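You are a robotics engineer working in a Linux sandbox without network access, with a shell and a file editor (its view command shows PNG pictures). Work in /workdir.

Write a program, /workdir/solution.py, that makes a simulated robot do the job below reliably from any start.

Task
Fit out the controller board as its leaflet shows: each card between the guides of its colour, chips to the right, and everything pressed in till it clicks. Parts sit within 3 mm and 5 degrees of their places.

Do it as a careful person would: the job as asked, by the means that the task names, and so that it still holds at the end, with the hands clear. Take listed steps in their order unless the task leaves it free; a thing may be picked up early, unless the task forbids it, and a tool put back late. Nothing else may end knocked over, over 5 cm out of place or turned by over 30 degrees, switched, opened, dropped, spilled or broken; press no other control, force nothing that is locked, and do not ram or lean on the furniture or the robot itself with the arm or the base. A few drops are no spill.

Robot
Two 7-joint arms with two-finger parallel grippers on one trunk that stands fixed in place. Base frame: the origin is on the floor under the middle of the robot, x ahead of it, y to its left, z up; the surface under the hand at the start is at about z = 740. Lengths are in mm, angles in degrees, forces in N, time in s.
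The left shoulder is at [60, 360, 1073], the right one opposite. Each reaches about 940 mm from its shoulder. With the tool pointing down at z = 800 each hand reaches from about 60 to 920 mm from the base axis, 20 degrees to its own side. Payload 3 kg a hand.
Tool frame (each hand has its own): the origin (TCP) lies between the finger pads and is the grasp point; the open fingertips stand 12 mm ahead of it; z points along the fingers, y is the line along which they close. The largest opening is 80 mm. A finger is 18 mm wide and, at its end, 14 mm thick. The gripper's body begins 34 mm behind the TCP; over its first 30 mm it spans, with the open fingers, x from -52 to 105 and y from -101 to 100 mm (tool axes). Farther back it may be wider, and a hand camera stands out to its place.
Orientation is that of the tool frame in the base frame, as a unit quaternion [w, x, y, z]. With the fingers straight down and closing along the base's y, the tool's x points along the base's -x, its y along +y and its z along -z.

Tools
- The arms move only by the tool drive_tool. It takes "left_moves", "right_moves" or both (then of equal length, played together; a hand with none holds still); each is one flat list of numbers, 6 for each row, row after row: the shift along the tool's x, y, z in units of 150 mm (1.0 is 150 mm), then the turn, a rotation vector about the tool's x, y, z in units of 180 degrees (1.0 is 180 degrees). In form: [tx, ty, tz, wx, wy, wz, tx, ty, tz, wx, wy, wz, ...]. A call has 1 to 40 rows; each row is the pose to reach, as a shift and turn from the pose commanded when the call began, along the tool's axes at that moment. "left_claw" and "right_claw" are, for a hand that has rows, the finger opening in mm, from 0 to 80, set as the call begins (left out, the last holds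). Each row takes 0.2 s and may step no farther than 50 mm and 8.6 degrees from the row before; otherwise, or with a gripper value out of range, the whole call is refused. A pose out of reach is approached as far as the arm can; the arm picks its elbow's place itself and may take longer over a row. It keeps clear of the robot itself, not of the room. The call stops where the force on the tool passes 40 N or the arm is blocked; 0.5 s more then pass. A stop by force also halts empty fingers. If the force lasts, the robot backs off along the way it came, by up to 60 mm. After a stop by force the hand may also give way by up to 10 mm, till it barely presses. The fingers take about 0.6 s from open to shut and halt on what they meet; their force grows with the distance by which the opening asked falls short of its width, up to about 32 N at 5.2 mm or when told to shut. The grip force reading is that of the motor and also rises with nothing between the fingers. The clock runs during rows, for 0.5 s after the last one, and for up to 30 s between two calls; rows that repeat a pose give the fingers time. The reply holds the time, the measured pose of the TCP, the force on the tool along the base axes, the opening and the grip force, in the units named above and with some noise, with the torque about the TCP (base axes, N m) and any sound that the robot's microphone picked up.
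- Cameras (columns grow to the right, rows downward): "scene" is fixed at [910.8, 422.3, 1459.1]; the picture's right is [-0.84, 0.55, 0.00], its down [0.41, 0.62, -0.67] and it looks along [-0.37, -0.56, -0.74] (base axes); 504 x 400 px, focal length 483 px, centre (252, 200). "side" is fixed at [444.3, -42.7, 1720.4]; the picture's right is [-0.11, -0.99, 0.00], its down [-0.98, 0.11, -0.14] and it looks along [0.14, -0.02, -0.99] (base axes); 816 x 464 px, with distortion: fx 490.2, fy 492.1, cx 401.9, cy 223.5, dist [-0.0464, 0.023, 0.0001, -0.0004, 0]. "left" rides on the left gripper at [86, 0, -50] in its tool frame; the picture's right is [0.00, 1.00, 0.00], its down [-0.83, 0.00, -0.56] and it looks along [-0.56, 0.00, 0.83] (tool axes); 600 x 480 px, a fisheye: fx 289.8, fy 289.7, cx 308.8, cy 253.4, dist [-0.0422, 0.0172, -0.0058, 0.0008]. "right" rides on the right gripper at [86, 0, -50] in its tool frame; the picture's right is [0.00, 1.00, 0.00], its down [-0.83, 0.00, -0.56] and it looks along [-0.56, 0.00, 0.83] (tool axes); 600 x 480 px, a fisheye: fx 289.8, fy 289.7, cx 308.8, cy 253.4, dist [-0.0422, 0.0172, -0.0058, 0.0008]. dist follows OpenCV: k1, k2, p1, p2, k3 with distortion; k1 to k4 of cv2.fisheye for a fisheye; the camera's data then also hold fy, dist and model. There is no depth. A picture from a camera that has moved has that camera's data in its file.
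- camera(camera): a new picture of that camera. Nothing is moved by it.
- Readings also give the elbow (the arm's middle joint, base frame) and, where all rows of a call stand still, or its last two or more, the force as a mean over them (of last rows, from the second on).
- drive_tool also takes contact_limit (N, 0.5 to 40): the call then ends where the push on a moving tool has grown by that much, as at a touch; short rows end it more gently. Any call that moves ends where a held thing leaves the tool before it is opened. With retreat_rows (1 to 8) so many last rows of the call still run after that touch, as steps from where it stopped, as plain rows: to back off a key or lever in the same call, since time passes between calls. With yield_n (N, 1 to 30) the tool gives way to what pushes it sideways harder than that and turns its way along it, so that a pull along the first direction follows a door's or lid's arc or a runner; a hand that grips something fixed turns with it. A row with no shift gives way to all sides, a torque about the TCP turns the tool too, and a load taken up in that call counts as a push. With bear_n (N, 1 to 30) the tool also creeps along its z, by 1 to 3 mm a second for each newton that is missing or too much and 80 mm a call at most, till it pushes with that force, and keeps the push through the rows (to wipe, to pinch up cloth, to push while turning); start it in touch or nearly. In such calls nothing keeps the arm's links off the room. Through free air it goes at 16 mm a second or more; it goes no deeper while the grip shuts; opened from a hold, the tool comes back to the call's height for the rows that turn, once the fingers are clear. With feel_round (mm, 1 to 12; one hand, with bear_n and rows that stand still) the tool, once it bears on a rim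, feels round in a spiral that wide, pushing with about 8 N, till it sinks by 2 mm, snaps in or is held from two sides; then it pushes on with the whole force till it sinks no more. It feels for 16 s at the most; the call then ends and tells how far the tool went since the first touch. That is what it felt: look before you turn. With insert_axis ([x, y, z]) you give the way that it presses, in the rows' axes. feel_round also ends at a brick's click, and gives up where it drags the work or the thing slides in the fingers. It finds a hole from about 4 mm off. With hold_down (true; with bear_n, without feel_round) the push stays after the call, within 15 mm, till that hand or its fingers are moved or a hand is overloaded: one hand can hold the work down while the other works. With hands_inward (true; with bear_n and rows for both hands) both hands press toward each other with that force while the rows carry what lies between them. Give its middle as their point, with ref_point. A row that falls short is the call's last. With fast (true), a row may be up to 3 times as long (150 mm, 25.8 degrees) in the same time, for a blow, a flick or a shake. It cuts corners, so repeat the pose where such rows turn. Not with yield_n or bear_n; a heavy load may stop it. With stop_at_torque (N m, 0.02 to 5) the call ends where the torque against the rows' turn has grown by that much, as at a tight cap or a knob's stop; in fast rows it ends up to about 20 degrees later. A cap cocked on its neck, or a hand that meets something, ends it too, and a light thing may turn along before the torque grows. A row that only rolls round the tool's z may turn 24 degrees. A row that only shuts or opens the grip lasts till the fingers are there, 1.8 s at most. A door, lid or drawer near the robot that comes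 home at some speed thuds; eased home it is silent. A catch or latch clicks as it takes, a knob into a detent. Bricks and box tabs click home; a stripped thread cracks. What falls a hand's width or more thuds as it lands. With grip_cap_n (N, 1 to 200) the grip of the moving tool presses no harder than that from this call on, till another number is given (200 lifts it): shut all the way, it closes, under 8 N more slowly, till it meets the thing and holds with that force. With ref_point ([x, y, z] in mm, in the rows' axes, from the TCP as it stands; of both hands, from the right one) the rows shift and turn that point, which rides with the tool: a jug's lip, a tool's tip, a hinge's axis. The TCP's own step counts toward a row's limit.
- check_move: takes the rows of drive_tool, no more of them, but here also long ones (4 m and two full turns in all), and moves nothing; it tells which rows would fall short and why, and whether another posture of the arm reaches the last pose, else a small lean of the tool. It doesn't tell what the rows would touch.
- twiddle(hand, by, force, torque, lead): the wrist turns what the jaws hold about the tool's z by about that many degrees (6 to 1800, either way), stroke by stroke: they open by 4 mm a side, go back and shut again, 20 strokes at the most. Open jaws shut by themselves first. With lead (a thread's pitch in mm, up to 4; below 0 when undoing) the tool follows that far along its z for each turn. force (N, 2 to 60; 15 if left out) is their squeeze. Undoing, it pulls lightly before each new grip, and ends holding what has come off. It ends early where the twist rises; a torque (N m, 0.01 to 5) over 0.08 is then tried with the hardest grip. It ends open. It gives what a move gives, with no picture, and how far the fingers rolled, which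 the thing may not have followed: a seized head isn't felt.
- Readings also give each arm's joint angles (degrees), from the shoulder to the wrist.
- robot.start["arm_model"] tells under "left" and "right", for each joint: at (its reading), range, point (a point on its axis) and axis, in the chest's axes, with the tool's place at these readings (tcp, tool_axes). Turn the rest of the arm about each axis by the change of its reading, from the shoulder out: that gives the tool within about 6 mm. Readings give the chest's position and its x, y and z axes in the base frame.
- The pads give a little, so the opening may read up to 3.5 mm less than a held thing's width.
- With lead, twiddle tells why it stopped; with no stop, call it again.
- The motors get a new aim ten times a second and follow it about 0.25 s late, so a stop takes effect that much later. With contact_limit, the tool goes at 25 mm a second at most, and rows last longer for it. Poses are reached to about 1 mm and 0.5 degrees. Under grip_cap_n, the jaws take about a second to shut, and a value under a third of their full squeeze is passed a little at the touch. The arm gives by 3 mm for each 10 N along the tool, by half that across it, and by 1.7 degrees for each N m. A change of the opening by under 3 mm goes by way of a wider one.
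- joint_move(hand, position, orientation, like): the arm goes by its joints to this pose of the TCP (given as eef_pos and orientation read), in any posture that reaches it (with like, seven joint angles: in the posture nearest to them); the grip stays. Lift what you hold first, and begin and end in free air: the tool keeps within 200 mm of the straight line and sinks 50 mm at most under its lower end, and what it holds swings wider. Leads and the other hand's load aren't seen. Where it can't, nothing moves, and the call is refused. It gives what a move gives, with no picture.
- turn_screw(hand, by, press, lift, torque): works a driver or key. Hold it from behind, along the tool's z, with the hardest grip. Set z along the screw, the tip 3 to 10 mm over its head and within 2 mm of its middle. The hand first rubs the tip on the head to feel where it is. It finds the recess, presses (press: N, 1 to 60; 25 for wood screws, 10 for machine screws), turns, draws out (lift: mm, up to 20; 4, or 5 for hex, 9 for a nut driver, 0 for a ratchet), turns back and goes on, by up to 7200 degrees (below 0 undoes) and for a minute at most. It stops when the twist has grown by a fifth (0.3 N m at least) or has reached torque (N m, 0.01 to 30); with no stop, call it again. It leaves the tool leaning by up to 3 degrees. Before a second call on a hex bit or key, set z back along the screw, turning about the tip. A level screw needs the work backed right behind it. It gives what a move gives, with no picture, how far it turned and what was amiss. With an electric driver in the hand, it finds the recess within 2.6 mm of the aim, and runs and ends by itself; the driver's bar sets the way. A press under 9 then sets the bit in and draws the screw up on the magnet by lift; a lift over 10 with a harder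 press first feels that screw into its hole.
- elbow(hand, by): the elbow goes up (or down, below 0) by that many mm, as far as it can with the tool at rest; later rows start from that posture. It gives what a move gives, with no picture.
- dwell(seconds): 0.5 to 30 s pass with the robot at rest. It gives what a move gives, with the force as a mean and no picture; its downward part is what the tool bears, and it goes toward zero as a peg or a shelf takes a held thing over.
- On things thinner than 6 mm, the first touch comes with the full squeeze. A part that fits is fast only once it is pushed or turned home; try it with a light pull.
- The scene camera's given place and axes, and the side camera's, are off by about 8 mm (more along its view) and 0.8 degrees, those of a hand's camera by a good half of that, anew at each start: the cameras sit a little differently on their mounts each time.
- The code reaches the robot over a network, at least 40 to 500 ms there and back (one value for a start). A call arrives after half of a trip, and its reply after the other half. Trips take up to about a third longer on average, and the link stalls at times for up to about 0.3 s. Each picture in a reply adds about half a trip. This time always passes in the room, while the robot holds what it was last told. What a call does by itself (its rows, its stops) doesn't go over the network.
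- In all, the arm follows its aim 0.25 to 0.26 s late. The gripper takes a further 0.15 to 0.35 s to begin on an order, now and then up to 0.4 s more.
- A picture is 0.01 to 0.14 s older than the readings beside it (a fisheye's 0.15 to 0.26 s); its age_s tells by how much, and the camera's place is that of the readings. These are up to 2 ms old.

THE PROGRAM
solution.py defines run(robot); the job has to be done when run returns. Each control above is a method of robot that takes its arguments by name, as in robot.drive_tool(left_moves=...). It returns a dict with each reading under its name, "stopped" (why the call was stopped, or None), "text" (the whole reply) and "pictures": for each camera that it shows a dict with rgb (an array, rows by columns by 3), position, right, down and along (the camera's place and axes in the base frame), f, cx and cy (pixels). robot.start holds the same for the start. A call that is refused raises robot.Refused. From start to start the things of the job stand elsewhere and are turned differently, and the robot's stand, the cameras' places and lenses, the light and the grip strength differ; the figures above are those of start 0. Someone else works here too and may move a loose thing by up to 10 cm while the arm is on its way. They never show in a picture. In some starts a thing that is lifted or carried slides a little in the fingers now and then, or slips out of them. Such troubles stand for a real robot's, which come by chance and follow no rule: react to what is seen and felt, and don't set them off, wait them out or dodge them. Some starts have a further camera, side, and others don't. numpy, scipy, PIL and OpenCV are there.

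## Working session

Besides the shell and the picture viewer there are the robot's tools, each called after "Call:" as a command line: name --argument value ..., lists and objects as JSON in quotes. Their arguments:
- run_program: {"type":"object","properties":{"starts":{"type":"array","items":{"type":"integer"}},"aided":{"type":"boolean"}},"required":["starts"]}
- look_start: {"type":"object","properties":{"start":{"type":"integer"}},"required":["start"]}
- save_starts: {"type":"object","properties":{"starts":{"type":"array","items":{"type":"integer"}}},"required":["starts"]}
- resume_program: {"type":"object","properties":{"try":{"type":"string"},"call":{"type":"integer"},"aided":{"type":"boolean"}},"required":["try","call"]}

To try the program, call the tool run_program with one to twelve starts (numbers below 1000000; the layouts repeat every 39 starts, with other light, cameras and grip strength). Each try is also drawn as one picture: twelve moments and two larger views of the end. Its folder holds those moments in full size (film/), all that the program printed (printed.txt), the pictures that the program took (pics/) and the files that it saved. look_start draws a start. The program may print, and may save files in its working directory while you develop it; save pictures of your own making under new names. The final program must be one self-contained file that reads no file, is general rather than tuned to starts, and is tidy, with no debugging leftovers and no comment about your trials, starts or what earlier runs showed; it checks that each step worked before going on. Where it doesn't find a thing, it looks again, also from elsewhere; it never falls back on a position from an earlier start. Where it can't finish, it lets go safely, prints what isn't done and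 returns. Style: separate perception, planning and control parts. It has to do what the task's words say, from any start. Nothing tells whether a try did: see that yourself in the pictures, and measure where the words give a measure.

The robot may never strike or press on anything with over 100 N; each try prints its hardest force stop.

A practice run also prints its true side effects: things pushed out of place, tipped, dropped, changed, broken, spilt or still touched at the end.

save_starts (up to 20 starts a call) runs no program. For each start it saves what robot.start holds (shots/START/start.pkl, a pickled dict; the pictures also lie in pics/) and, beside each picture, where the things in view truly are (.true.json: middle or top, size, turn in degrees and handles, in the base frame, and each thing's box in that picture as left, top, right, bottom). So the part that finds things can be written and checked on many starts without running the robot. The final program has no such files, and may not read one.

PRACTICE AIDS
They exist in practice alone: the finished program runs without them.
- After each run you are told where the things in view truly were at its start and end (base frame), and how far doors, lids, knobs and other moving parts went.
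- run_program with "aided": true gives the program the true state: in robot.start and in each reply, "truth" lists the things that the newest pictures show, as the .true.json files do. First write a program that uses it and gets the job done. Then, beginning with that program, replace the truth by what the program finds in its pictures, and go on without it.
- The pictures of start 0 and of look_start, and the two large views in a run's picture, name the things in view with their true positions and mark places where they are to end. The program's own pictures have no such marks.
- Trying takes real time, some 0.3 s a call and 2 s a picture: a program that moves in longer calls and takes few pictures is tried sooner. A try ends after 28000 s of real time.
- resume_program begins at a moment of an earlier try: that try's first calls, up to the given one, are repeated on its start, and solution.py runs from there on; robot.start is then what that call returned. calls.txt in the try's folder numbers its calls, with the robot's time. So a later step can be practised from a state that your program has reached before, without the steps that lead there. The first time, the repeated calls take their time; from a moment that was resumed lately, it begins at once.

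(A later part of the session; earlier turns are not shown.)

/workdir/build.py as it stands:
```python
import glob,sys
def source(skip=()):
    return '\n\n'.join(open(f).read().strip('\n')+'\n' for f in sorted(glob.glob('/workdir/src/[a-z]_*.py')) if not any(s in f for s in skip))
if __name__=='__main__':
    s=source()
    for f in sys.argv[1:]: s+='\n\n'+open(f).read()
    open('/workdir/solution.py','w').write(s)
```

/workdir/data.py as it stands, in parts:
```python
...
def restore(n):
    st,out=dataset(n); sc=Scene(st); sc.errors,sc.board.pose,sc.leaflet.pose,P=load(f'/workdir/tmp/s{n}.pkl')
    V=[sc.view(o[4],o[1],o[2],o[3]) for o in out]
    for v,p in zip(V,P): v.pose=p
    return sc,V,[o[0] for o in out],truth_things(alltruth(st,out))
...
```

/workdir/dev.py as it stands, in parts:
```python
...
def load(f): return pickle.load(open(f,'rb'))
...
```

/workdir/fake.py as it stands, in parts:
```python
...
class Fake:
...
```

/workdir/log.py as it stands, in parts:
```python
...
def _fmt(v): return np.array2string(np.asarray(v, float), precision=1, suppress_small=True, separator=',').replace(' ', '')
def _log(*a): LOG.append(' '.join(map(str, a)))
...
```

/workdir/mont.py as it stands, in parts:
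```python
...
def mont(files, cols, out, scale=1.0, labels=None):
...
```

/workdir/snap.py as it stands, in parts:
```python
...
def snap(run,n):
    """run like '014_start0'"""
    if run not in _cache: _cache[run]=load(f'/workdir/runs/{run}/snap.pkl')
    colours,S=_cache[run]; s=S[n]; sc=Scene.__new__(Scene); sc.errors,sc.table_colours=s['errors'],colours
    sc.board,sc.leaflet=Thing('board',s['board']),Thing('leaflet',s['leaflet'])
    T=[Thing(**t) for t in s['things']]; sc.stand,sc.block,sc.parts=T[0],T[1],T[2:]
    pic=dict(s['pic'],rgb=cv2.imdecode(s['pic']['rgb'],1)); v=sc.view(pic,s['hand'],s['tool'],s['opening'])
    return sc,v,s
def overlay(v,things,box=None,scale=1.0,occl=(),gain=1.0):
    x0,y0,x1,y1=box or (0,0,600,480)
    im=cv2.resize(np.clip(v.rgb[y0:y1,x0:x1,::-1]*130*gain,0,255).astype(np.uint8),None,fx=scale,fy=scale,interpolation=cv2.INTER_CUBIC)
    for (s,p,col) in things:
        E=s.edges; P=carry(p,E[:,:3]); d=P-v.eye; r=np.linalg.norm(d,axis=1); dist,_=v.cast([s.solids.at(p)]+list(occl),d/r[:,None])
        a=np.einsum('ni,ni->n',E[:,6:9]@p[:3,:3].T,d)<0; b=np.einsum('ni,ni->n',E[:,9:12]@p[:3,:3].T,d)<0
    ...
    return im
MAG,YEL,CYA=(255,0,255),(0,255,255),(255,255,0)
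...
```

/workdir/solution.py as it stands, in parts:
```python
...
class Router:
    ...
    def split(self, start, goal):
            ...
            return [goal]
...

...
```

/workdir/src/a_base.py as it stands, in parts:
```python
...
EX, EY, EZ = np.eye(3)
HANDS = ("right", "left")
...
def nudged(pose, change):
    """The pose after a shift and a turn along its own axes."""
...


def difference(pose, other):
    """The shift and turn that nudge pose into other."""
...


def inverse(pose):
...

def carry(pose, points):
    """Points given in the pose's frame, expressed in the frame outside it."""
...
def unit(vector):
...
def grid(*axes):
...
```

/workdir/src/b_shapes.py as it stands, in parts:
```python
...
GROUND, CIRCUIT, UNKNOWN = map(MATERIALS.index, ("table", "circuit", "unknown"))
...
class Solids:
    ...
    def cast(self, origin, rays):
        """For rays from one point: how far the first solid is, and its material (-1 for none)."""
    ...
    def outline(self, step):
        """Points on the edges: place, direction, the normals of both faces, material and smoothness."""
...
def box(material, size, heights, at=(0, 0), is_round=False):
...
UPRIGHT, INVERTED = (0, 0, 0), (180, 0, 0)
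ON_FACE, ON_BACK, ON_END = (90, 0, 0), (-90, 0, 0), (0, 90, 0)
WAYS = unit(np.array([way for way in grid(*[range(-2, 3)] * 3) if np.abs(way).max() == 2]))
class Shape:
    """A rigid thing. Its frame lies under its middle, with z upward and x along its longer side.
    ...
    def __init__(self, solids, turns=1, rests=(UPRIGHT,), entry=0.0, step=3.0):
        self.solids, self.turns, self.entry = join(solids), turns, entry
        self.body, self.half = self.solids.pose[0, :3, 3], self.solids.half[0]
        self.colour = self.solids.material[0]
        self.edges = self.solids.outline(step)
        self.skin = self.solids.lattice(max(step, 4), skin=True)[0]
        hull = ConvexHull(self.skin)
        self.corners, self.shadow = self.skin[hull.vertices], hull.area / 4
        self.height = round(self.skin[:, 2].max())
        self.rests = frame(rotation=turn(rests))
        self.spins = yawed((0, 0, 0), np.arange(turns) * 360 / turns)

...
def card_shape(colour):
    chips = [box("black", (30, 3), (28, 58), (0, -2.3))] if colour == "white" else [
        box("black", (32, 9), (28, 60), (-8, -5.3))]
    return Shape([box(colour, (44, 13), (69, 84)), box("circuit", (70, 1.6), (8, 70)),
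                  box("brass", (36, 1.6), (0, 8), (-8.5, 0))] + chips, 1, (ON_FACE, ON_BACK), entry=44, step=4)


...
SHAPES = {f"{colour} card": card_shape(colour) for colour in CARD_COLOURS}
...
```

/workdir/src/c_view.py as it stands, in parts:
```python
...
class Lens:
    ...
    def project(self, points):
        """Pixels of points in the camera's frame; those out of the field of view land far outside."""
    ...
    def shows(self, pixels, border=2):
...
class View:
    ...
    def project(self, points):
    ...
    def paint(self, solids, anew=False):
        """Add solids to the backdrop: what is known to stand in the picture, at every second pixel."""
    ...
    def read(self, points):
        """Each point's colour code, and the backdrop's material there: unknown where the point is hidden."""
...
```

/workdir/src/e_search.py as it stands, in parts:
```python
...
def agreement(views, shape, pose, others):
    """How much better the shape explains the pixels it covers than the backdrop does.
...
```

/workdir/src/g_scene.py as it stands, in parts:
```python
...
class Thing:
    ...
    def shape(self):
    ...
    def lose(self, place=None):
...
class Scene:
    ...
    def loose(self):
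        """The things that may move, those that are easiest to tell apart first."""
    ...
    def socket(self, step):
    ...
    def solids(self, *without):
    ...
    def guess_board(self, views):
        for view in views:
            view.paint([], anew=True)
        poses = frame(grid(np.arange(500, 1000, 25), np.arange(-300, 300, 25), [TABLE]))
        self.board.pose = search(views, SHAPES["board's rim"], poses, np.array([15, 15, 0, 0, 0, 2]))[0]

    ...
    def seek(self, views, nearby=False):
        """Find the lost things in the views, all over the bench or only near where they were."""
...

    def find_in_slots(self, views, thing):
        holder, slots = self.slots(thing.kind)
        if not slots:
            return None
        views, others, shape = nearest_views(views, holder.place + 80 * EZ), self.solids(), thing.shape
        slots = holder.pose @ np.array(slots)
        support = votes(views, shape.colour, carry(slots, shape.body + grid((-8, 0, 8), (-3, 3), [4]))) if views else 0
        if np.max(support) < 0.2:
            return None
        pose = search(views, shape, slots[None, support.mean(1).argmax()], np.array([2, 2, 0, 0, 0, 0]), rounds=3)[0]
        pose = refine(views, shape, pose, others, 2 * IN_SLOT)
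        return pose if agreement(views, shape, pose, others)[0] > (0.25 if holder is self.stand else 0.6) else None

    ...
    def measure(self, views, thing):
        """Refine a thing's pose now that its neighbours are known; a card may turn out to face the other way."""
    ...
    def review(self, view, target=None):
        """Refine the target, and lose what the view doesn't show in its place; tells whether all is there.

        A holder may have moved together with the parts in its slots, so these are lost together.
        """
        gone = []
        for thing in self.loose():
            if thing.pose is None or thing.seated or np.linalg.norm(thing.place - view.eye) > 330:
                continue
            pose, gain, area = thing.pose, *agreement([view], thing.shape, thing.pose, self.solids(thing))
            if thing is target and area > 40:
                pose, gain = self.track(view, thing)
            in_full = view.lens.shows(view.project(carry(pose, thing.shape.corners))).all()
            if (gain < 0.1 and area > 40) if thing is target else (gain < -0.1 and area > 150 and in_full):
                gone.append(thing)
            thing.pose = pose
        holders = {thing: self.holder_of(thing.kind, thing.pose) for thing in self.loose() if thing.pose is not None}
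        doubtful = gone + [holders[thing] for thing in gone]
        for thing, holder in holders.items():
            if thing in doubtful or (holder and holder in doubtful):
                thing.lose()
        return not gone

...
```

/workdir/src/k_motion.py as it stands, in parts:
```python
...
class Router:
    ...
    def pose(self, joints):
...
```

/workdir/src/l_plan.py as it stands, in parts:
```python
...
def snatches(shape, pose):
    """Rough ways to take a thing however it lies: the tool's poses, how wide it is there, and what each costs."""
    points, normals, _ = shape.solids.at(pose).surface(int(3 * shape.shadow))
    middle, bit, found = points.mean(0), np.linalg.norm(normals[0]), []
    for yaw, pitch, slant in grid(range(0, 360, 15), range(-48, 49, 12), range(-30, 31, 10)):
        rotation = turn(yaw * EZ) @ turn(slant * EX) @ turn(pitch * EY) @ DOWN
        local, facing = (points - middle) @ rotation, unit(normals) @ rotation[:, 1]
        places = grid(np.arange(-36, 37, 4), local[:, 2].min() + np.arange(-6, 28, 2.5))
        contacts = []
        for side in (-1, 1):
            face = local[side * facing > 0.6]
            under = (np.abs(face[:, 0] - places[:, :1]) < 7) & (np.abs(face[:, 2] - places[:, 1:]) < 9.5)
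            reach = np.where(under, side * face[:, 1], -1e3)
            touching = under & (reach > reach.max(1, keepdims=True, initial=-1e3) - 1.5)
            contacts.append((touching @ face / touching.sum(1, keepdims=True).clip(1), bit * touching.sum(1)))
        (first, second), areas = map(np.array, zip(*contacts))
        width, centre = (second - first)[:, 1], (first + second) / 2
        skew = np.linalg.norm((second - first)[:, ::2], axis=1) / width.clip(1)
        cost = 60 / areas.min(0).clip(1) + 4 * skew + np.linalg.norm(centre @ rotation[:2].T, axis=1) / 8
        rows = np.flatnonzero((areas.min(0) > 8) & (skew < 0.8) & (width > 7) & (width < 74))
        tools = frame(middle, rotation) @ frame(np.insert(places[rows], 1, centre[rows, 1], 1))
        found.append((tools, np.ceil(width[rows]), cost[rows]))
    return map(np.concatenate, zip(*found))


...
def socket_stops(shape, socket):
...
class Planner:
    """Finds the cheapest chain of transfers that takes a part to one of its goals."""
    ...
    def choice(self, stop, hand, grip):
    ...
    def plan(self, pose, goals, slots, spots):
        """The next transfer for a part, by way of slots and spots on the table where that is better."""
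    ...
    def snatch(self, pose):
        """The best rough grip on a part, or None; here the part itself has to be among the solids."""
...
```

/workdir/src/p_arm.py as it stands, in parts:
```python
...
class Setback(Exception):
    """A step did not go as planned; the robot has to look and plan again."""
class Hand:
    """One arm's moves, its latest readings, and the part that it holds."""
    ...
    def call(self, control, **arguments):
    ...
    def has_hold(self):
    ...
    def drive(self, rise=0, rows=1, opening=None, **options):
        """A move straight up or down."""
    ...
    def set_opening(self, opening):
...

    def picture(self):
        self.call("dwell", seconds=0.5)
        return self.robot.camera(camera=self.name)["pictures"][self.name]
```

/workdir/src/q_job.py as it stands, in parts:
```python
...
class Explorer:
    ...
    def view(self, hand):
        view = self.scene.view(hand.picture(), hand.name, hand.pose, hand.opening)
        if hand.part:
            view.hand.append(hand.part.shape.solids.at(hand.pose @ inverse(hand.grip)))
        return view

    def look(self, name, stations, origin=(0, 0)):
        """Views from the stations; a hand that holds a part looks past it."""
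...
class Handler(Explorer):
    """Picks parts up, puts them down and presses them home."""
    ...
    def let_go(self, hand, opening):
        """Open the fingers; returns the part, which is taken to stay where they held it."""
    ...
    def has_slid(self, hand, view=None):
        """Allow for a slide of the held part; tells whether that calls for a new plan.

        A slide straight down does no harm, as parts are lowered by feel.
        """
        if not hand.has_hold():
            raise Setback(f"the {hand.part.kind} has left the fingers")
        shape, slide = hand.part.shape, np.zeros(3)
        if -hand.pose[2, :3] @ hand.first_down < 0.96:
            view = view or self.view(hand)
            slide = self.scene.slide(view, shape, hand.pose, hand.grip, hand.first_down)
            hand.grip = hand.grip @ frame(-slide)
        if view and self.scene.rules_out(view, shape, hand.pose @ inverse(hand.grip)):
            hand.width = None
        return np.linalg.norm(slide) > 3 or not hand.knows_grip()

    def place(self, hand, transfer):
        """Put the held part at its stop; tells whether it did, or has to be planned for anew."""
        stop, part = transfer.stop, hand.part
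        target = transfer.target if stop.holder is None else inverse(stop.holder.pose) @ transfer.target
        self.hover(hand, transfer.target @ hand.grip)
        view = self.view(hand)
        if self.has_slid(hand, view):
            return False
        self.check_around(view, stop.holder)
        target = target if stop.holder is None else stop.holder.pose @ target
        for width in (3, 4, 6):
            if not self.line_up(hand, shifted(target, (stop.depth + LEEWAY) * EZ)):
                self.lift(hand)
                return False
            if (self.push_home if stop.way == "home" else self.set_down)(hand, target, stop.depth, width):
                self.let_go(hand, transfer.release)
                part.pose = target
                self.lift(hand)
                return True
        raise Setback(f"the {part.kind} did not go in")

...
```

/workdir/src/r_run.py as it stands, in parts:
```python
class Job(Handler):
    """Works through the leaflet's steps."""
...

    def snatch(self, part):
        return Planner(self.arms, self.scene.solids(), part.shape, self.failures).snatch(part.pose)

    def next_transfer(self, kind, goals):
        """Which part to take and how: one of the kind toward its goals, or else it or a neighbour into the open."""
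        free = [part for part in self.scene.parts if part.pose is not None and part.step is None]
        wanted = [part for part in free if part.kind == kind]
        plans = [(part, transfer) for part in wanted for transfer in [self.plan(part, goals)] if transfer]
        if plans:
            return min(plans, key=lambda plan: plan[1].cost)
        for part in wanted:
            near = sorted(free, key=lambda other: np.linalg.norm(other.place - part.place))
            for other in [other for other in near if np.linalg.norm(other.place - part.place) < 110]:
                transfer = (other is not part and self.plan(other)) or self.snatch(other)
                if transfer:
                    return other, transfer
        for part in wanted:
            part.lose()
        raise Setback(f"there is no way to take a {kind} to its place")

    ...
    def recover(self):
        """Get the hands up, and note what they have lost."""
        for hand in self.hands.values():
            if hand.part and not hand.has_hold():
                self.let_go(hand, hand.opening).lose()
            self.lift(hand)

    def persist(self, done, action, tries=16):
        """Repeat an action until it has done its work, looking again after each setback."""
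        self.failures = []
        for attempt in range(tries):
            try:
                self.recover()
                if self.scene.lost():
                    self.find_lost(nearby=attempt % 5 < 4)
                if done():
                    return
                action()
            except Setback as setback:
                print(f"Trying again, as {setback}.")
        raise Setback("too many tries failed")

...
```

```bash
cd /workdir && cat runs/020_start470/log.txt | cut -c1-190
```

```text
SEEK v0-3 [('green card', '[534.6,-21.9,747.6] up0.10')] lost []
PICK #13 green card [534.6,-21.9,747.6] right ROUGH open78 tilt0 cost9.5
    #16 248s r drive [400.1,-389.7,1039.9] F[-0.2,0.,0.3] w80.1 
    #17 250s r drive [400.1,-389.7,1039.9] F[0.9,-0.5,0.1] w80.1 
    v4 track green card [0.3,0.1,0.] [0.1,0.1,-0.4] g0.75
    #22 260s r grope4 [513.7,-18.8,759.4] F[-0.5,0.2,0.7] w80.1 
    #23 262s r drive [513.6,-18.5,759.6] F[-0.7,0.6,2.7] w56.8 
    #24 264s r grope2.5 [513.2,-18.2,787.3] F[0.4,0.8,0.2] w56.4 
ASIDE
    #27 271s r joint [386.1,77.4,870.8] F[0.3,0.9,-0.3] w3.7 heard: thud the held thing left the tool; the commanded pose i
!! #27 the right arm was stopped on its way
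ASIDE
    #30 278s r grope3 [379.7,80.1,755.1] F[0.5,-0.4,0.3] w0.1 the force on the tool changed by as much as was as
    #31 279s r drive [379.7,80.1,755.2] F[-0.3,0.1,-1.] w15.2 
SEEK v5-8 [('green card', '[439.8,30.6,746.5] up0.00')] lost []
PICK #45 green card [439.8,30.6,746.5] right w44 open58 tilt15 cost20.3
    #46 306s r drive [349.9,74.3,892.8] F[0.4,0.1,0.2] w58.1 
    v9 track green card [0.3,-0.2,-0.] [0.,0.3,0.] g0.72
    v9 LOST ['relay', 'relay']
!! #50 something is no longer where it was
SEEK v10-13 [('relay', '[499.2,-106.1,750.5] up0.00'), ('relay', '[425.3,-60.2,750.5] up-0.00')] lost []
PICK #62 green card [440.1,30.4,746.5] right w44 open58 tilt30 cost14.6
    #63 336s r drive [492.7,-70.9,892.7] F[-0.7,-0.5,0.] w58.1 
    v14 track green card [0.2,0.2,-0.] [0.,1.8,-0.] g0.09
    v14 LOST ['green card']
!! #66 something is no longer where it was
SEEK v15-28 [('green card', '[439.3,30.4,746.9] up0.09')] lost []
PICK #111 green card [439.3,30.4,746.9] right w44 open58 tilt25 cost12.9
    #113 431s r drive [400.,-389.9,1040.] F[0.5,0.1,0.6] w58.1 
    v29 track green card [0.4,0.,0.] [0.4,0.5,0.2] g0.74
    #119 440s r grope4 [445.9,27.7,757.4] F[0.1,0.2,0.3] w58.1 
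    #120 442s r drive [445.9,27.6,757.5] F[0.2,0.4,-0.4] w43.4 
    #121 445s r grope2.5 [446.1,27.,784.8] F[-0.7,-0.5,0.1] w43.4 
  PLACE #123 home tool[737.4,17.6,839.4] tilt60 rel58
    #124 451s r joint [582.2,55.9,915.3] F[-0.1,-0.2,-0.9] w0.2 the held thing left the tool; the commanded pose i
!! #124 the right arm was stopped on its way
    #125 452s r drive [582.6,55.4,915.] F[-0.1,-0.2,0.1] w0.2 
SEEK v30-33 [('green card', '[641.6,69.3,759.] up-0.18')] lost []
PICK #139 green card [641.6,69.3,759.] right w44 open58 tilt10 cost22.5
    #142 492s r drive [400.,-390.,1039.9] F[0.2,-0.1,-0.3] w58.2 
    v34 track green card [0.3,0.,0.1] [-0.7,0.2,-0.4] g0.68
    #147 501s r grope4 [647.1,69.1,769.7] F[0.3,0.1,0.1] w58.2 
    #148 503s r drive [647.1,69.1,769.8] F[-0.4,-0.5,-0.5] w43.1 
    #149 505s r grope2.5 [647.3,68.7,797.7] F[0.7,0.3,-0.3] w43.1 
  PLACE #151 table tool[377.9,77.9,758.] tilt20 rel58
    v35 TRUE [-1.,-0.2,-0.5] tilt 89 vs 90
    #158 522s r grope2.5 [377.6,78.,757.4] F[0.7,-0.1,1.] w43.1 the force on the tool changed by as much as was as
    #159 524s r drive [377.6,77.9,757.3] F[-0.1,0.,0.3] w57.9 
PICK #161 green card [380.,80.,746.5] right w44 open58 tilt30 cost11.9
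    #162 528s r drive [377.8,77.6,864.9] F[0.3,0.,0.4] w57.9 
    v36 track green card [0.2,0.6,-0.] [0.,0.7,0.] g0.46
    #170 543s r grope4 [378.4,78.4,758.] F[0.2,-0.1,0.9] w57.9 
    #171 545s r drive [378.5,78.3,758.1] F[0.3,0.4,-0.4] w43.3 
    #172 547s r grope2.5 [377.7,79.1,785.5] F[-0.6,0.,-1.4] w43.3 
  PLACE #175 home tool[737.4,15.9,834.3] tilt60 rel58
    v37 TRUE [2.2,0.5,1.7] tilt 4 vs 0
    v37 inhand [-0.,-0.,0.]
    v38 TRUE [2.,0.6,1.4] tilt 4 vs 0
    v38 inhand [-0.,-0.,0.]
    #183 564s r grope3 [737.8,15.8,877.9] F[-0.4,0.5,0.9] w43.3 the force on the tool changed by as much as was as
    #184 571s r feel22/3 [738.3,20.4,830.3] F[-0.1,0.5,1.3] w43.0 first touch: [0.5, 4.6, -47.6] it sank and bears again, or is held from two sides
    #185 575s r grope12 [737.9,20.9,888.9] F[-0.4,0.,-0.5] w43.0 
    v39 TRUE [1.9,0.5,1.4] tilt 4 vs 0
    v39 inhand [-0.,0.,0.]
    #189 580s r grope3 [737.5,15.9,877.9] F[1.,0.1,-0.8] w43.0 the force on the tool changed by as much as was as
    #190 585s r feel22/4 [740.9,20.,829.7] F[-0.5,0.6,2.2] w43.0 first touch: [3.0, 4.1, -47.9] it sank and bears again, or is held from two sides
    #191 589s r grope12 [741.8,20.,890.3] F[0.3,1.,-0.4] w43.0 
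    v40 TRUE [1.4,0.5,1.8] tilt 4 vs 0
    v40 inhand [-0.,-0.,0.]
    #195 594s r grope3 [737.5,15.9,877.6] F[-1.1,-0.2,0.3] w43.0 the force on the tool changed by as much as was as
    #196 601s r feel22/6 [739.5,20.5,830.1] F[-0.5,1.3,1.6] w43.0 first touch: [1.6, 4.8, -47.3] it sank and bears again, or is held from two sides
    #197 605s r grope12 [739.4,20.4,889.6] F[0.9,-0.7,-0.6] w43.0 
!! #197 the green card did not go in
!! #197 too many tries failed
```

View /workdir/runs/020_start470/film.png

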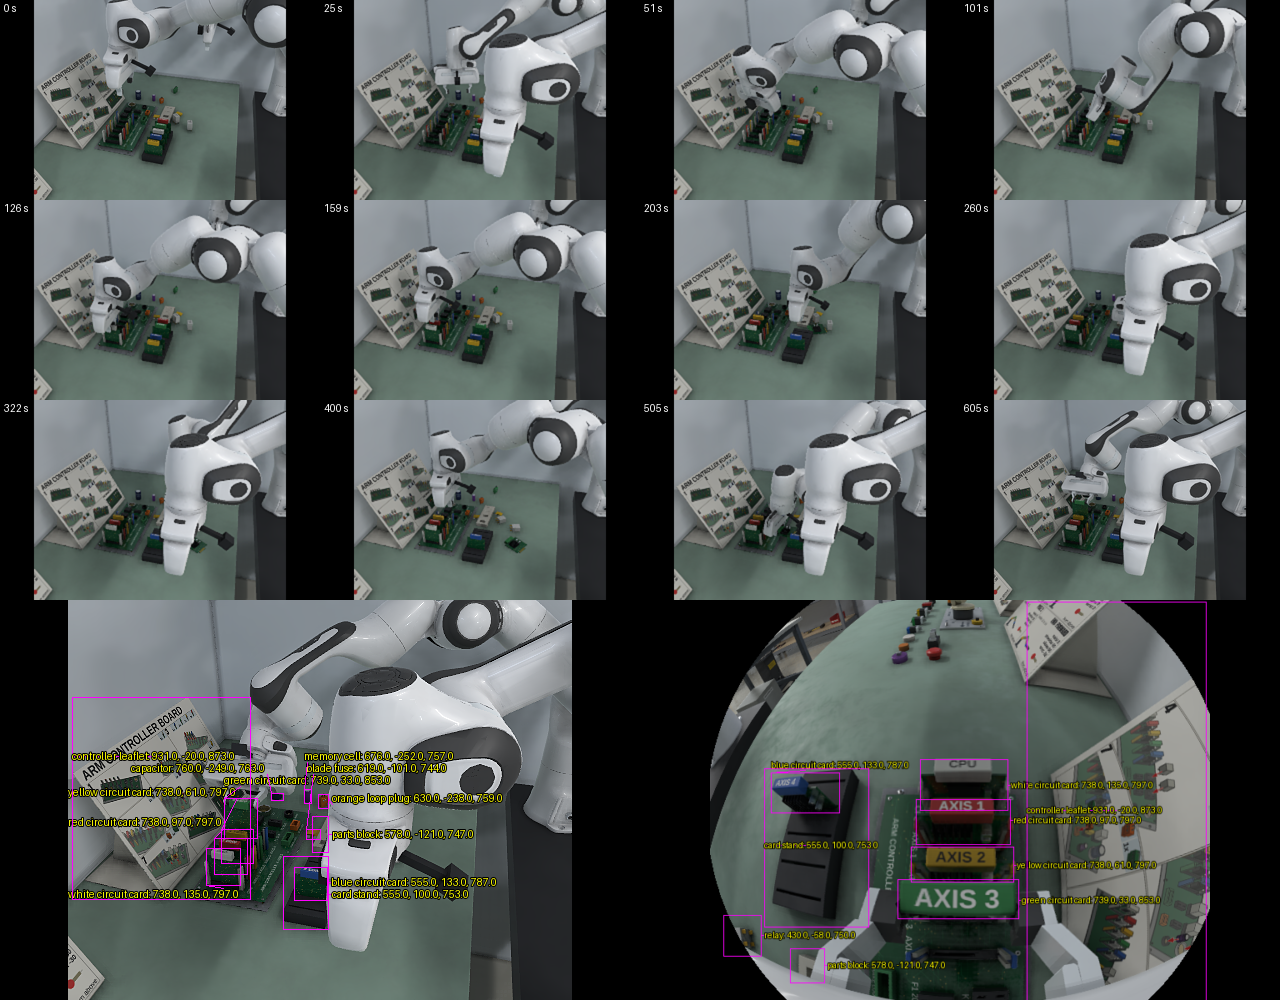

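```bash
cd /workdir && cat > t_v.py <<'EOF'
from snap import *
ims=[]
for n in (4,9,14,36):
    sc,v,s=snap('020_start470',n); c=sc.parts[3]; q=v.project(c.place).astype(int); x,y=np.clip(q-100,0,[400,280])
    ims.append(overlay(v,[(t.shape,t.pose,MAG) for t in sc.loose() if t.pose is not None],(x,y,x+200,y+200),2,occl=sc.solids()))
    print(c.pose[2],[ (t['centre'],t['tilt']) for t in s['truth'] if t['name']=='green circuit card'])
for n in (35,37):
    sc,v,s=snap('020_start470',n); sh=SHAPES[s['kind']]; ims.append(overlay(v,[(sh,s['tool']@inverse(s['grip']),MAG)],(160,180,460,480),4/3))
mont(ims,3,'v/a.png')
for run in sorted(glob.glob('runs/0[12][058]_*/snap.pkl')):
    S=load(run)[1]; seen=set()
    for s in S:
        for t in s['truth'] or []:
            if 'circuit' in t['name'] and t['centre'][2]<752: seen.add((t['name'][:5],t['centre'][2],t['tilt']))
    if seen: print(run,seen)
EOF
python t_v.py
```

```text
[  0.01  -1.     0.1  740.22] [([505.0, -38.0, 746.0], 86)]
[  0.   -1.    0.  746.5] [([410.0, 46.0, 746.0], 86)]
[  0.   -1.    0.  746.5] [([410.0, 46.0, 746.0], 86)]
[  0.   -1.    0.  746.5] [([404.0, 104.0, 746.0], 86)]
runs/018_start470/snap.pkl {('green', 746.0, 86)}
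runs/018_start481/snap.pkl {('yello', 748.0, 90), ('green', 746.0, 86), ('blue ', 751.0, 90)}
runs/018_start482/snap.pkl {('yello', 748.0, 90), ('blue ', 748.0, 90)}
runs/018_start485/snap.pkl {('yello', 748.0, 90), ('blue ', 746.0, 86), ('green', 746.0, 86)}
runs/020_start470/snap.pkl {('green', 746.0, 86)}
```

View /workdir/v/a.png

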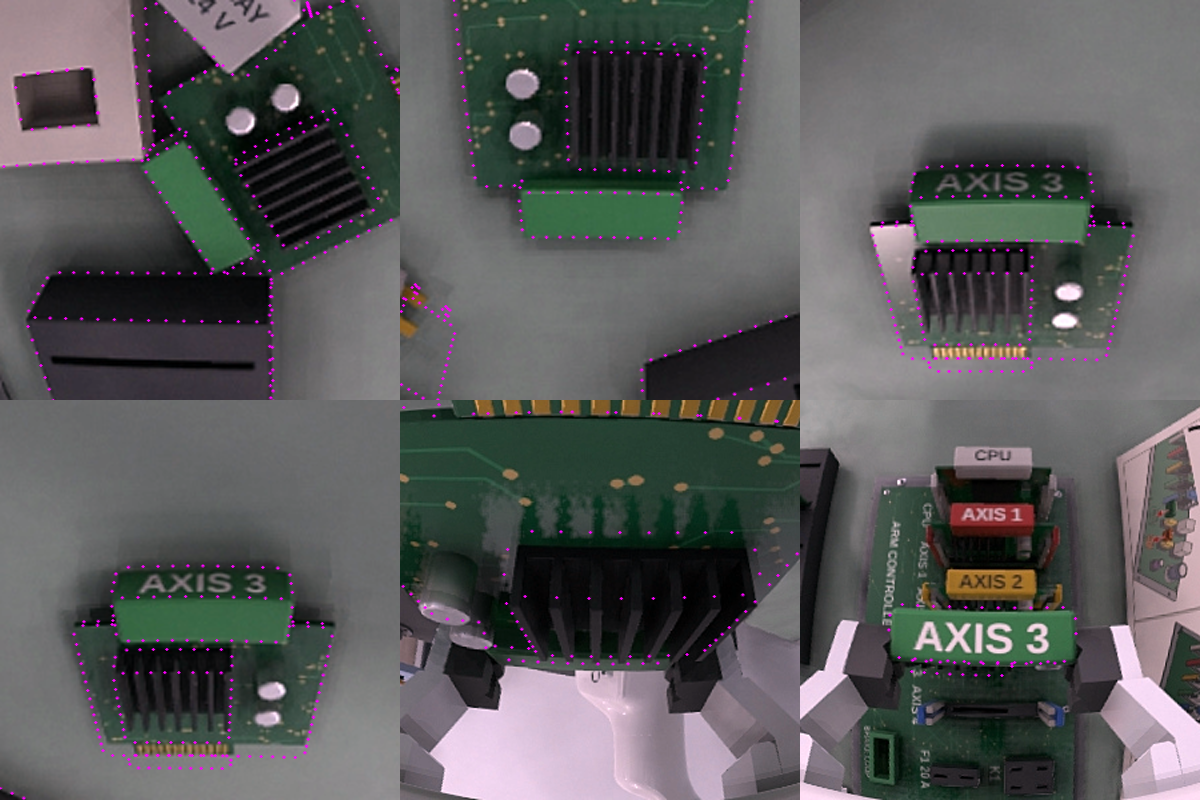

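```bash
cd /workdir && cat > t_v.py <<'EOF'
from snap import *
ims=[]
for run in ('018_start471','018_start474','018_start480','018_start479'):
    sc=snap(run,14)[0]
    best=[]
    for k in (0,1):
      c=sc.parts[k]; best=[]
      for n in range(14):
        v=snap(run,n)[1]; v.pose=nudged(v.stated,sc.errors[HANDS.index(v.camera)]); P=carry(c.pose,np.array([[18,-6,45.],[18,-6,38],[0,-6,45],[-10,-6,40]])); d=P-v.eye; r=np.linalg.norm(d,axis=1)
        vis=(v.cast(sc.solids(c),d/r[:,None])[0]>r).mean()*v.lens.shows(v.project(P),30).all()
        best.append((vis*(unit(d[0])@c.pose[:3,1])/r[0],n,v))
      _,n,v=max(best,key=lambda b:b[0]); q=v.project(carry(c.pose,45*EZ)).astype(int); x,y=np.clip(q-50,0,[500,380])
      ims.append(overlay(v,[(c.shape,c.pose,MAG)],(x,y,x+100,y+100),3,occl=sc.solids(),gain=1.5))
mont(ims,4,'v/a.png')
EOF
python t_v.py
```

```text
(no output)
```

View /workdir/v/a.png

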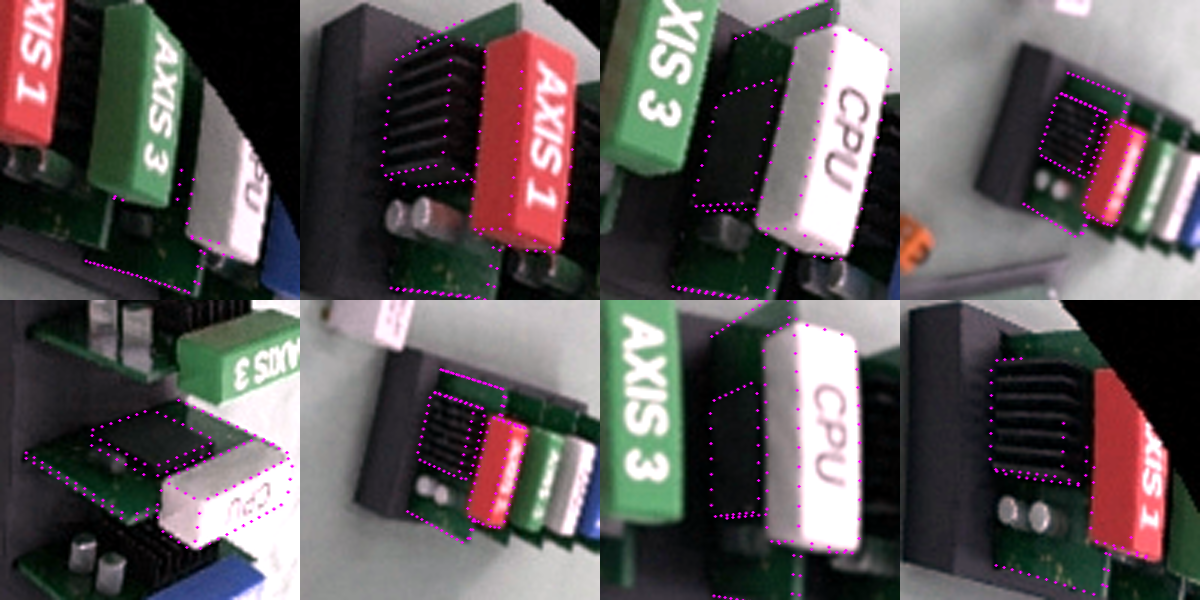

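```bash
cd /workdir && cat > sub.py <<'EOF'
def sub(p,*pairs):
    s=open(p).read()
    for a,b in pairs:
        assert s.count(a)==1,(p,a,s.count(a)); s=s.replace(a,b)
    open(p,'w').write(s)
EOF
python - <<'EOF'
from sub import sub
sub('src/b_shapes.py',
 ('''    chips = [box("black", (30, 3), (28, 58), (0, -2.3))] if colour == "white" else [
        box("black", (32, 9), (28, 60), (-8, -5.3))]
    return Shape([box(colour, (44, 13), (69, 84)), box("circuit", (70, 1.6), (8, 70)),
                  box("brass", (36, 1.6), (0, 8), (-8.5, 0))] + chips, 1, (ON_FACE, ON_BACK), entry=44, step=4)
''','''    """On its back, a card leans on its tab; on its face it lies on its heat sink, if it has one."""
    solids = [box(colour, (44, 13), (69, 84)), box("circuit", (70, 1.6), (8, 70)),
              box("brass", (36, 1.6), (0, 8), (-8.5, 0))]
    if colour == "white":
        chips, on_face = [box("black", (30, 3), (28, 58), (0, -2.3))], 86.2 * EX
    else:
        chips, on_face = [box("black", (32, 9), (28, 60), (-8, -5.3)), box("unknown", (8, 9), (35, 55), (18, -5.3))], ON_FACE
    return Shape(solids + chips, 1, (on_face, -85.5 * EX), entry=44, step=4)
'''),
 ('ON_FACE, ON_BACK, ON_END = (90, 0, 0), (-90, 0, 0), (0, 90, 0)','ON_FACE, ON_END = (90, 0, 0), (0, 90, 0)'),
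 ('''        self.edges = self.solids.outline(step)
''','''        self.edges = self.solids.outline(step)
        self.edges = self.edges[self.edges[:, 12] != UNKNOWN]
'''))
sub('src/g_scene.py',
 ('(gain < 0.1 and area > 40) if thing is target','(gain < -0.05 and area > 40) if thing is target'),
 ('''        for view in views:
            view.paint(self.solids(), anew=True)
        found = []
''','''        self.confirm(views)
        for view in views:
            view.paint(self.solids(), anew=True)
        found = []
'''),
 ('''    def find_in_slots(self''','''    def confirm(self, views):
        """Measure again what the views show well, and lose what is no longer there."""
        for thing in self.loose():
            if thing.pose is None or thing.seated:
                continue
            close = [view for view in views if np.linalg.norm(thing.place - view.eye) < 340]
            gain, area = agreement(close, thing.shape, thing.pose, self.solids(thing))
            if area > thing.shape.shadow:
                self.measure(close, thing) if gain > 0.15 else thing.lose()

    def find_in_slots(self'''))
sub('src/l_plan.py',
 ('''        places = grid(np.arange(-36, 37, 4), local[:, 2].min() + np.arange(-6, 28, 2.5))
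        contacts = []
        for side in (-1, 1):
            face = local[side * facing > 0.6]
''','''        places = grid(np.arange(-36, 37, 4), local[:, 2].min() + np.arange(-6, 28, 2.5))
        contacts = []
        for side in (-1, 1):
            face = np.column_stack([local, 1 - side * facing])[side * facing > 0.6]
'''),
 ('''        width, centre = (second - first)[:, 1], (first + second) / 2
        skew = np.linalg.norm((second - first)[:, ::2], axis=1) / width.clip(1)
        cost = 60 / areas.min(0).clip(1) + 4 * skew + np.linalg.norm(centre @ rotation[:2].T, axis=1) / 8
''','''        width, centre, twist = (second - first)[:, 1], (first + second)[:, :3] / 2, (first + second)[:, 3]
        skew = np.linalg.norm((second - first)[:, ::2], axis=1) / width.clip(1)
        lever = np.linalg.norm(centre @ rotation[:2].T, axis=1)
        cost = 60 / areas.min(0).clip(1) + 4 * skew + 12 * twist + lever / 8
'''),
 ('range(-48, 49, 12), range(-30, 31, 10))','range(-48, 49, 12), range(-30, 31, 15))'))
sub('src/p_arm.py',
 ('''    def picture(self):
        self.call("dwell", seconds=0.5)
''','''    def settle(self):
        self.call("dwell", seconds=0.5)

    def picture(self):
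        self.settle()
'''))
sub('src/q_job.py',
 ('''        raise Setback(f"the {part.kind} did not go in")''','''        hand.width = None
        raise Setback(f"the {part.kind} did not go in")'''))
sub('src/r_run.py',
 ('''            if hand.part and not hand.has_hold():
                self.let_go(hand, hand.opening).lose()
''','''            if hand.part:
                hand.settle()
                if not hand.has_hold():
                    self.let_go(hand, 0).lose()
'''),
 ('tries=16','tries=24'),
 ('''    def snatch(self, part):
        return Planner(self.arms, self.scene.solids(), part.shape, self.failures).snatch(part.pose)
''','''    def snatch(self, part, without=()):
        return Planner(self.arms, self.scene.solids(*without), part.shape, self.failures).snatch(part.pose)

    def free_up(self, part, others):
        """The transfer that best brings a shut-in part into the open: its own, or that of a neighbour."""
        own = self.snatch(part)
        distances = {other: np.linalg.norm(other.place - part.place) for other in others if other is not part}
        near = [other for other in sorted(distances, key=distances.get) if distances[other] < 130]
        if near and (own is None or own.cost > 7):
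            freed = self.snatch(part, near)
            for other in near if freed and (own is None or freed.cost < own.cost - 2) else []:
                transfer = self.plan(other) or (own is None and self.snatch(other))
                if transfer:
                    return other, transfer
        return part, own
'''),
 ('''            near = sorted(free, key=lambda other: np.linalg.norm(other.place - part.place))
            for other in [other for other in near if np.linalg.norm(other.place - part.place) < 110]:
                transfer = (other is not part and self.plan(other)) or self.snatch(other)
                if transfer:
                    return other, transfer
''','''            other, transfer = self.free_up(part, free)
            if transfer:
                return other, transfer
'''))
EOF
cat > t_s.py <<'EOF'
from snap import *
from fake import Fake
import resource
def show(J,part,step):
    t=time.time(); kind=part.kind
    p,tr=J.next_transfer(kind,socket_stops(SHAPES[kind],J.scene.socket(step))); T=p.pose@tr.grip
    print(p.kind,tr.hand,'open',tr.opening,'cost',round(tr.cost,1),tr.stop and tr.stop.way,'tool',T[:3,3],'z',T[:3,2],'y',T[:3,1],round(time.time()-t,1),'s',resource.getrusage(0).ru_maxrss//1000,'MB'); return p,tr,T
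J=Job(Fake(1))
sc=snap('018_start470',22)[0]; vs=[snap('018_start470',i)[1] for i in range(21,25)]; old=[t.pose for t in sc.loose()]; t=time.time(); sc.seek(vs,True); print(time.time()-t); J.scene=sc; print(sc.parts[3].place,sc.parts[3].pose[2])
for t,o in zip(sc.loose(),old):
    if o is not None and t.pose is not o: print(t.kind,None if t.pose is None else difference(o,t.pose))
print(J.snatch(sc.parts[3]).cost); p,tr,T=show(J,sc.parts[3],3)
sc,V,tags,TT=restore(433)
for t,q in zip(sc.loose(),load('tmp/p433.pkl')): t.pose=q
J.scene=sc; g=[p for p in sc.parts if p.kind=='green plug'][0]; p,tr,T=show(J,g,12)
EOF
python t_s.py; ./par.sh t_scene.py $(cat N13)
```

```text
3.00146222114563
[534.85 -22.12 747.07] [  0.    -1.     0.08 741.07]
stand [-0.23  0.16 -0.   -0.    0.   -0.06]
block [-0.38  0.25 -0.    0.   -0.   -0.06]
blue card [-1.    0.33 -0.02  0.04  0.   -0.21]
fuse [-0.43 -0.   -0.8  -0.   -0.26 -0.  ]
fuse [-0.31 -0.   -0.69  0.   -0.07  0.  ]
relay [-1.63  0.11 -0.    0.    0.   -3.87]
relay [ 0.54 -0.21 -0.    0.    0.   -0.45]
9.481264537513642
relay right open 35.0 cost 4.4 table tool [521.9  -88.11 777.  ] z [ 0. -0. -1.] y [ 0.77  0.64 -0.  ] 22.4 s 482 MB
green plug right open 31.0 cost 18.0 None tool [ 911.64 -235.4   767.66] z [ 0.42  0.42 -0.81] y [-0.71  0.71 -0.  ] 5.7 s 482 MB
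432 44.1 fuse: [1.8 0.6 0.5] 0deg; relay: [271.9  78.8 -17. ] 91deg
433 27.4 fuse: [-1.1 -1.2  0.5] 0deg
434 25.6 
436 28.9 
437 34.8 
440 28.6 
441 29.1 
444 29.9 memory cell: [ 0.7 -1.8  0. ] 0deg; capacitor: [ 1.2 -1.1  0. ] 0deg; relay: [ 314.3 -180.1  -17. ] 91deg
450 26.7 
451 27.6 capacitor: [ 1.7 -0.6  0. ] 0deg
455 30.8 
456 36.6 stand: [-0.2 -1.9 -0. ] 0deg; green card: [ 0.3 -1.  -1.5] 2deg
```

```bash
cd /workdir && rm -f src/kin_part.py && python build.py && awk 'length>120{print FILENAME":"FNR": "$0}' src/*.py; python -m pyflakes solution.py 2>&1 | head; python - <<'EOF'
import re
s=open('/workdir/solution.py').read()
names=set(re.findall(r'def (\w+)',s))|set(re.findall(r'\b([A-Z][A-Z_]{2,})\b',s))|set(re.findall(r'self\.(\w+)',s))
print([n for n in names if len(re.findall(r'\b'+n+r'\b',s))<2]); print(len(s.split('\n')))
EOF
```

```text
src/b_shapes.py:74:         points, normals = ((self.pose[solid, :3, :3] @ v[..., None])[..., 0] for v in (local * self.half[solid], normals))
src/b_shapes.py:176:         return points[kept], normals[kept] * seen.any(1).sum() / 240, materials[kept], (seen[kept] | (normals[kept] @ WAYS.T < 0)).T
src/b_shapes.py:195:         chips, on_face = [box("black", (32, 9), (28, 60), (-8, -5.3)), box("unknown", (8, 9), (35, 55), (18, -5.3))], ON_FACE
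python3.13: No module named pyflakes
['MORPH_CROSS', 'BORDER_REPLICATE', 'MORPH_RECT', 'TM_CCOEFF_NORMED', 'INTER_CUBIC', 'run']
2061
```

```bash
cd /workdir && python - <<'EOF'
from sub import sub
sub('src/b_shapes.py',
 ('''        points, normals = ((self.pose[solid, :3, :3] @ v[..., None])[..., 0] for v in (local * self.half[solid], normals))
''','''        points, normals = np.einsum("nij,knj->kni", self.pose[solid, :3, :3], [local * self.half[solid], normals])
'''),
 ('''        return points[kept], normals[kept] * seen.any(1).sum() / 240, materials[kept], (seen[kept] | (normals[kept] @ WAYS.T < 0)).T
''','''        unhidden = seen[kept] | (normals[kept] @ WAYS.T < 0)
        return points[kept], normals[kept] * seen.any(1).sum() / 240, materials[kept], unhidden.T
'''),
 ('''    if colour == "white":
        chips, on_face = [box("black", (30, 3), (28, 58), (0, -2.3))], 86.2 * EX
    else:
        chips, on_face = [box("black", (32, 9), (28, 60), (-8, -5.3)), box("unknown", (8, 9), (35, 55), (18, -5.3))], ON_FACE
    return Shape(solids + chips, 1, (on_face, -85.5 * EX), entry=44, step=4)
''','''    if colour == "white":
        solids += [box("black", (30, 3), (28, 58), (0, -2.3))]
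    else:
        solids += [box("black", (32, 9), (28, 60), (-8, -5.3)), box("unknown", (8, 9), (35, 55), (18, -5.3))]
    return Shape(solids, 1, (86.2 * EX if colour == "white" else ON_FACE, -85.5 * EX), entry=44, step=4)
'''))
EOF
cat > drop.py <<'EOF'


# practice only: let parts fall at random moments, to exercise the recovery
DROP = dict(left=3, count=None, rng=None)
_pick, _follow, _free_up = Handler.draw_out, Hand.follow, Job.free_up
def _draw_out(self, hand, opening):
    _pick(self, hand, opening)
    DROP['rng'] = DROP['rng'] or np.random.default_rng(int(abs(self.scene.errors).sum() * 1e4))
    DROP['count'] = None
    if DROP['left'] and DROP['rng'].random() < 0.22:
        DROP['count'] = DROP['rng'].choice([0, 1, 1, 2, 2, 3])
def _follow_drop(self, path, halvings=3):
    if self.part and DROP['count'] is not None and path:
        DROP['count'] -= 1
        if DROP['count'] < 0:
            DROP['count'], DROP['left'] = None, DROP['left'] - 1
            _follow(self, [self.joints + DROP['rng'].random() * (path[0] - self.joints)])
            _log('!! INJECTED', self.part.kind, _fmt(self.pose[:3, 3]))
            self.drive(rows=3, opening=self.opening + 25); self.set_opening(0)
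            raise Setback('dropped on purpose')
    return _follow(self, path, halvings)
class GiveUp(Exception): pass
NOWAY = [0]
def _free(self, part, others):
    r = _free_up(self, part, others)
    NOWAY[0] += r[1] is None
    if NOWAY[0] >= 3: raise GiveUp(part.kind + str(part.pose.round(2).tolist()))
    return r
Handler.draw_out, Hand.follow, Job.free_up = _draw_out, _follow_drop, _free
EOF
python build.py log.py drop.py && python -c "import solution"
```

```text
(no output)
```

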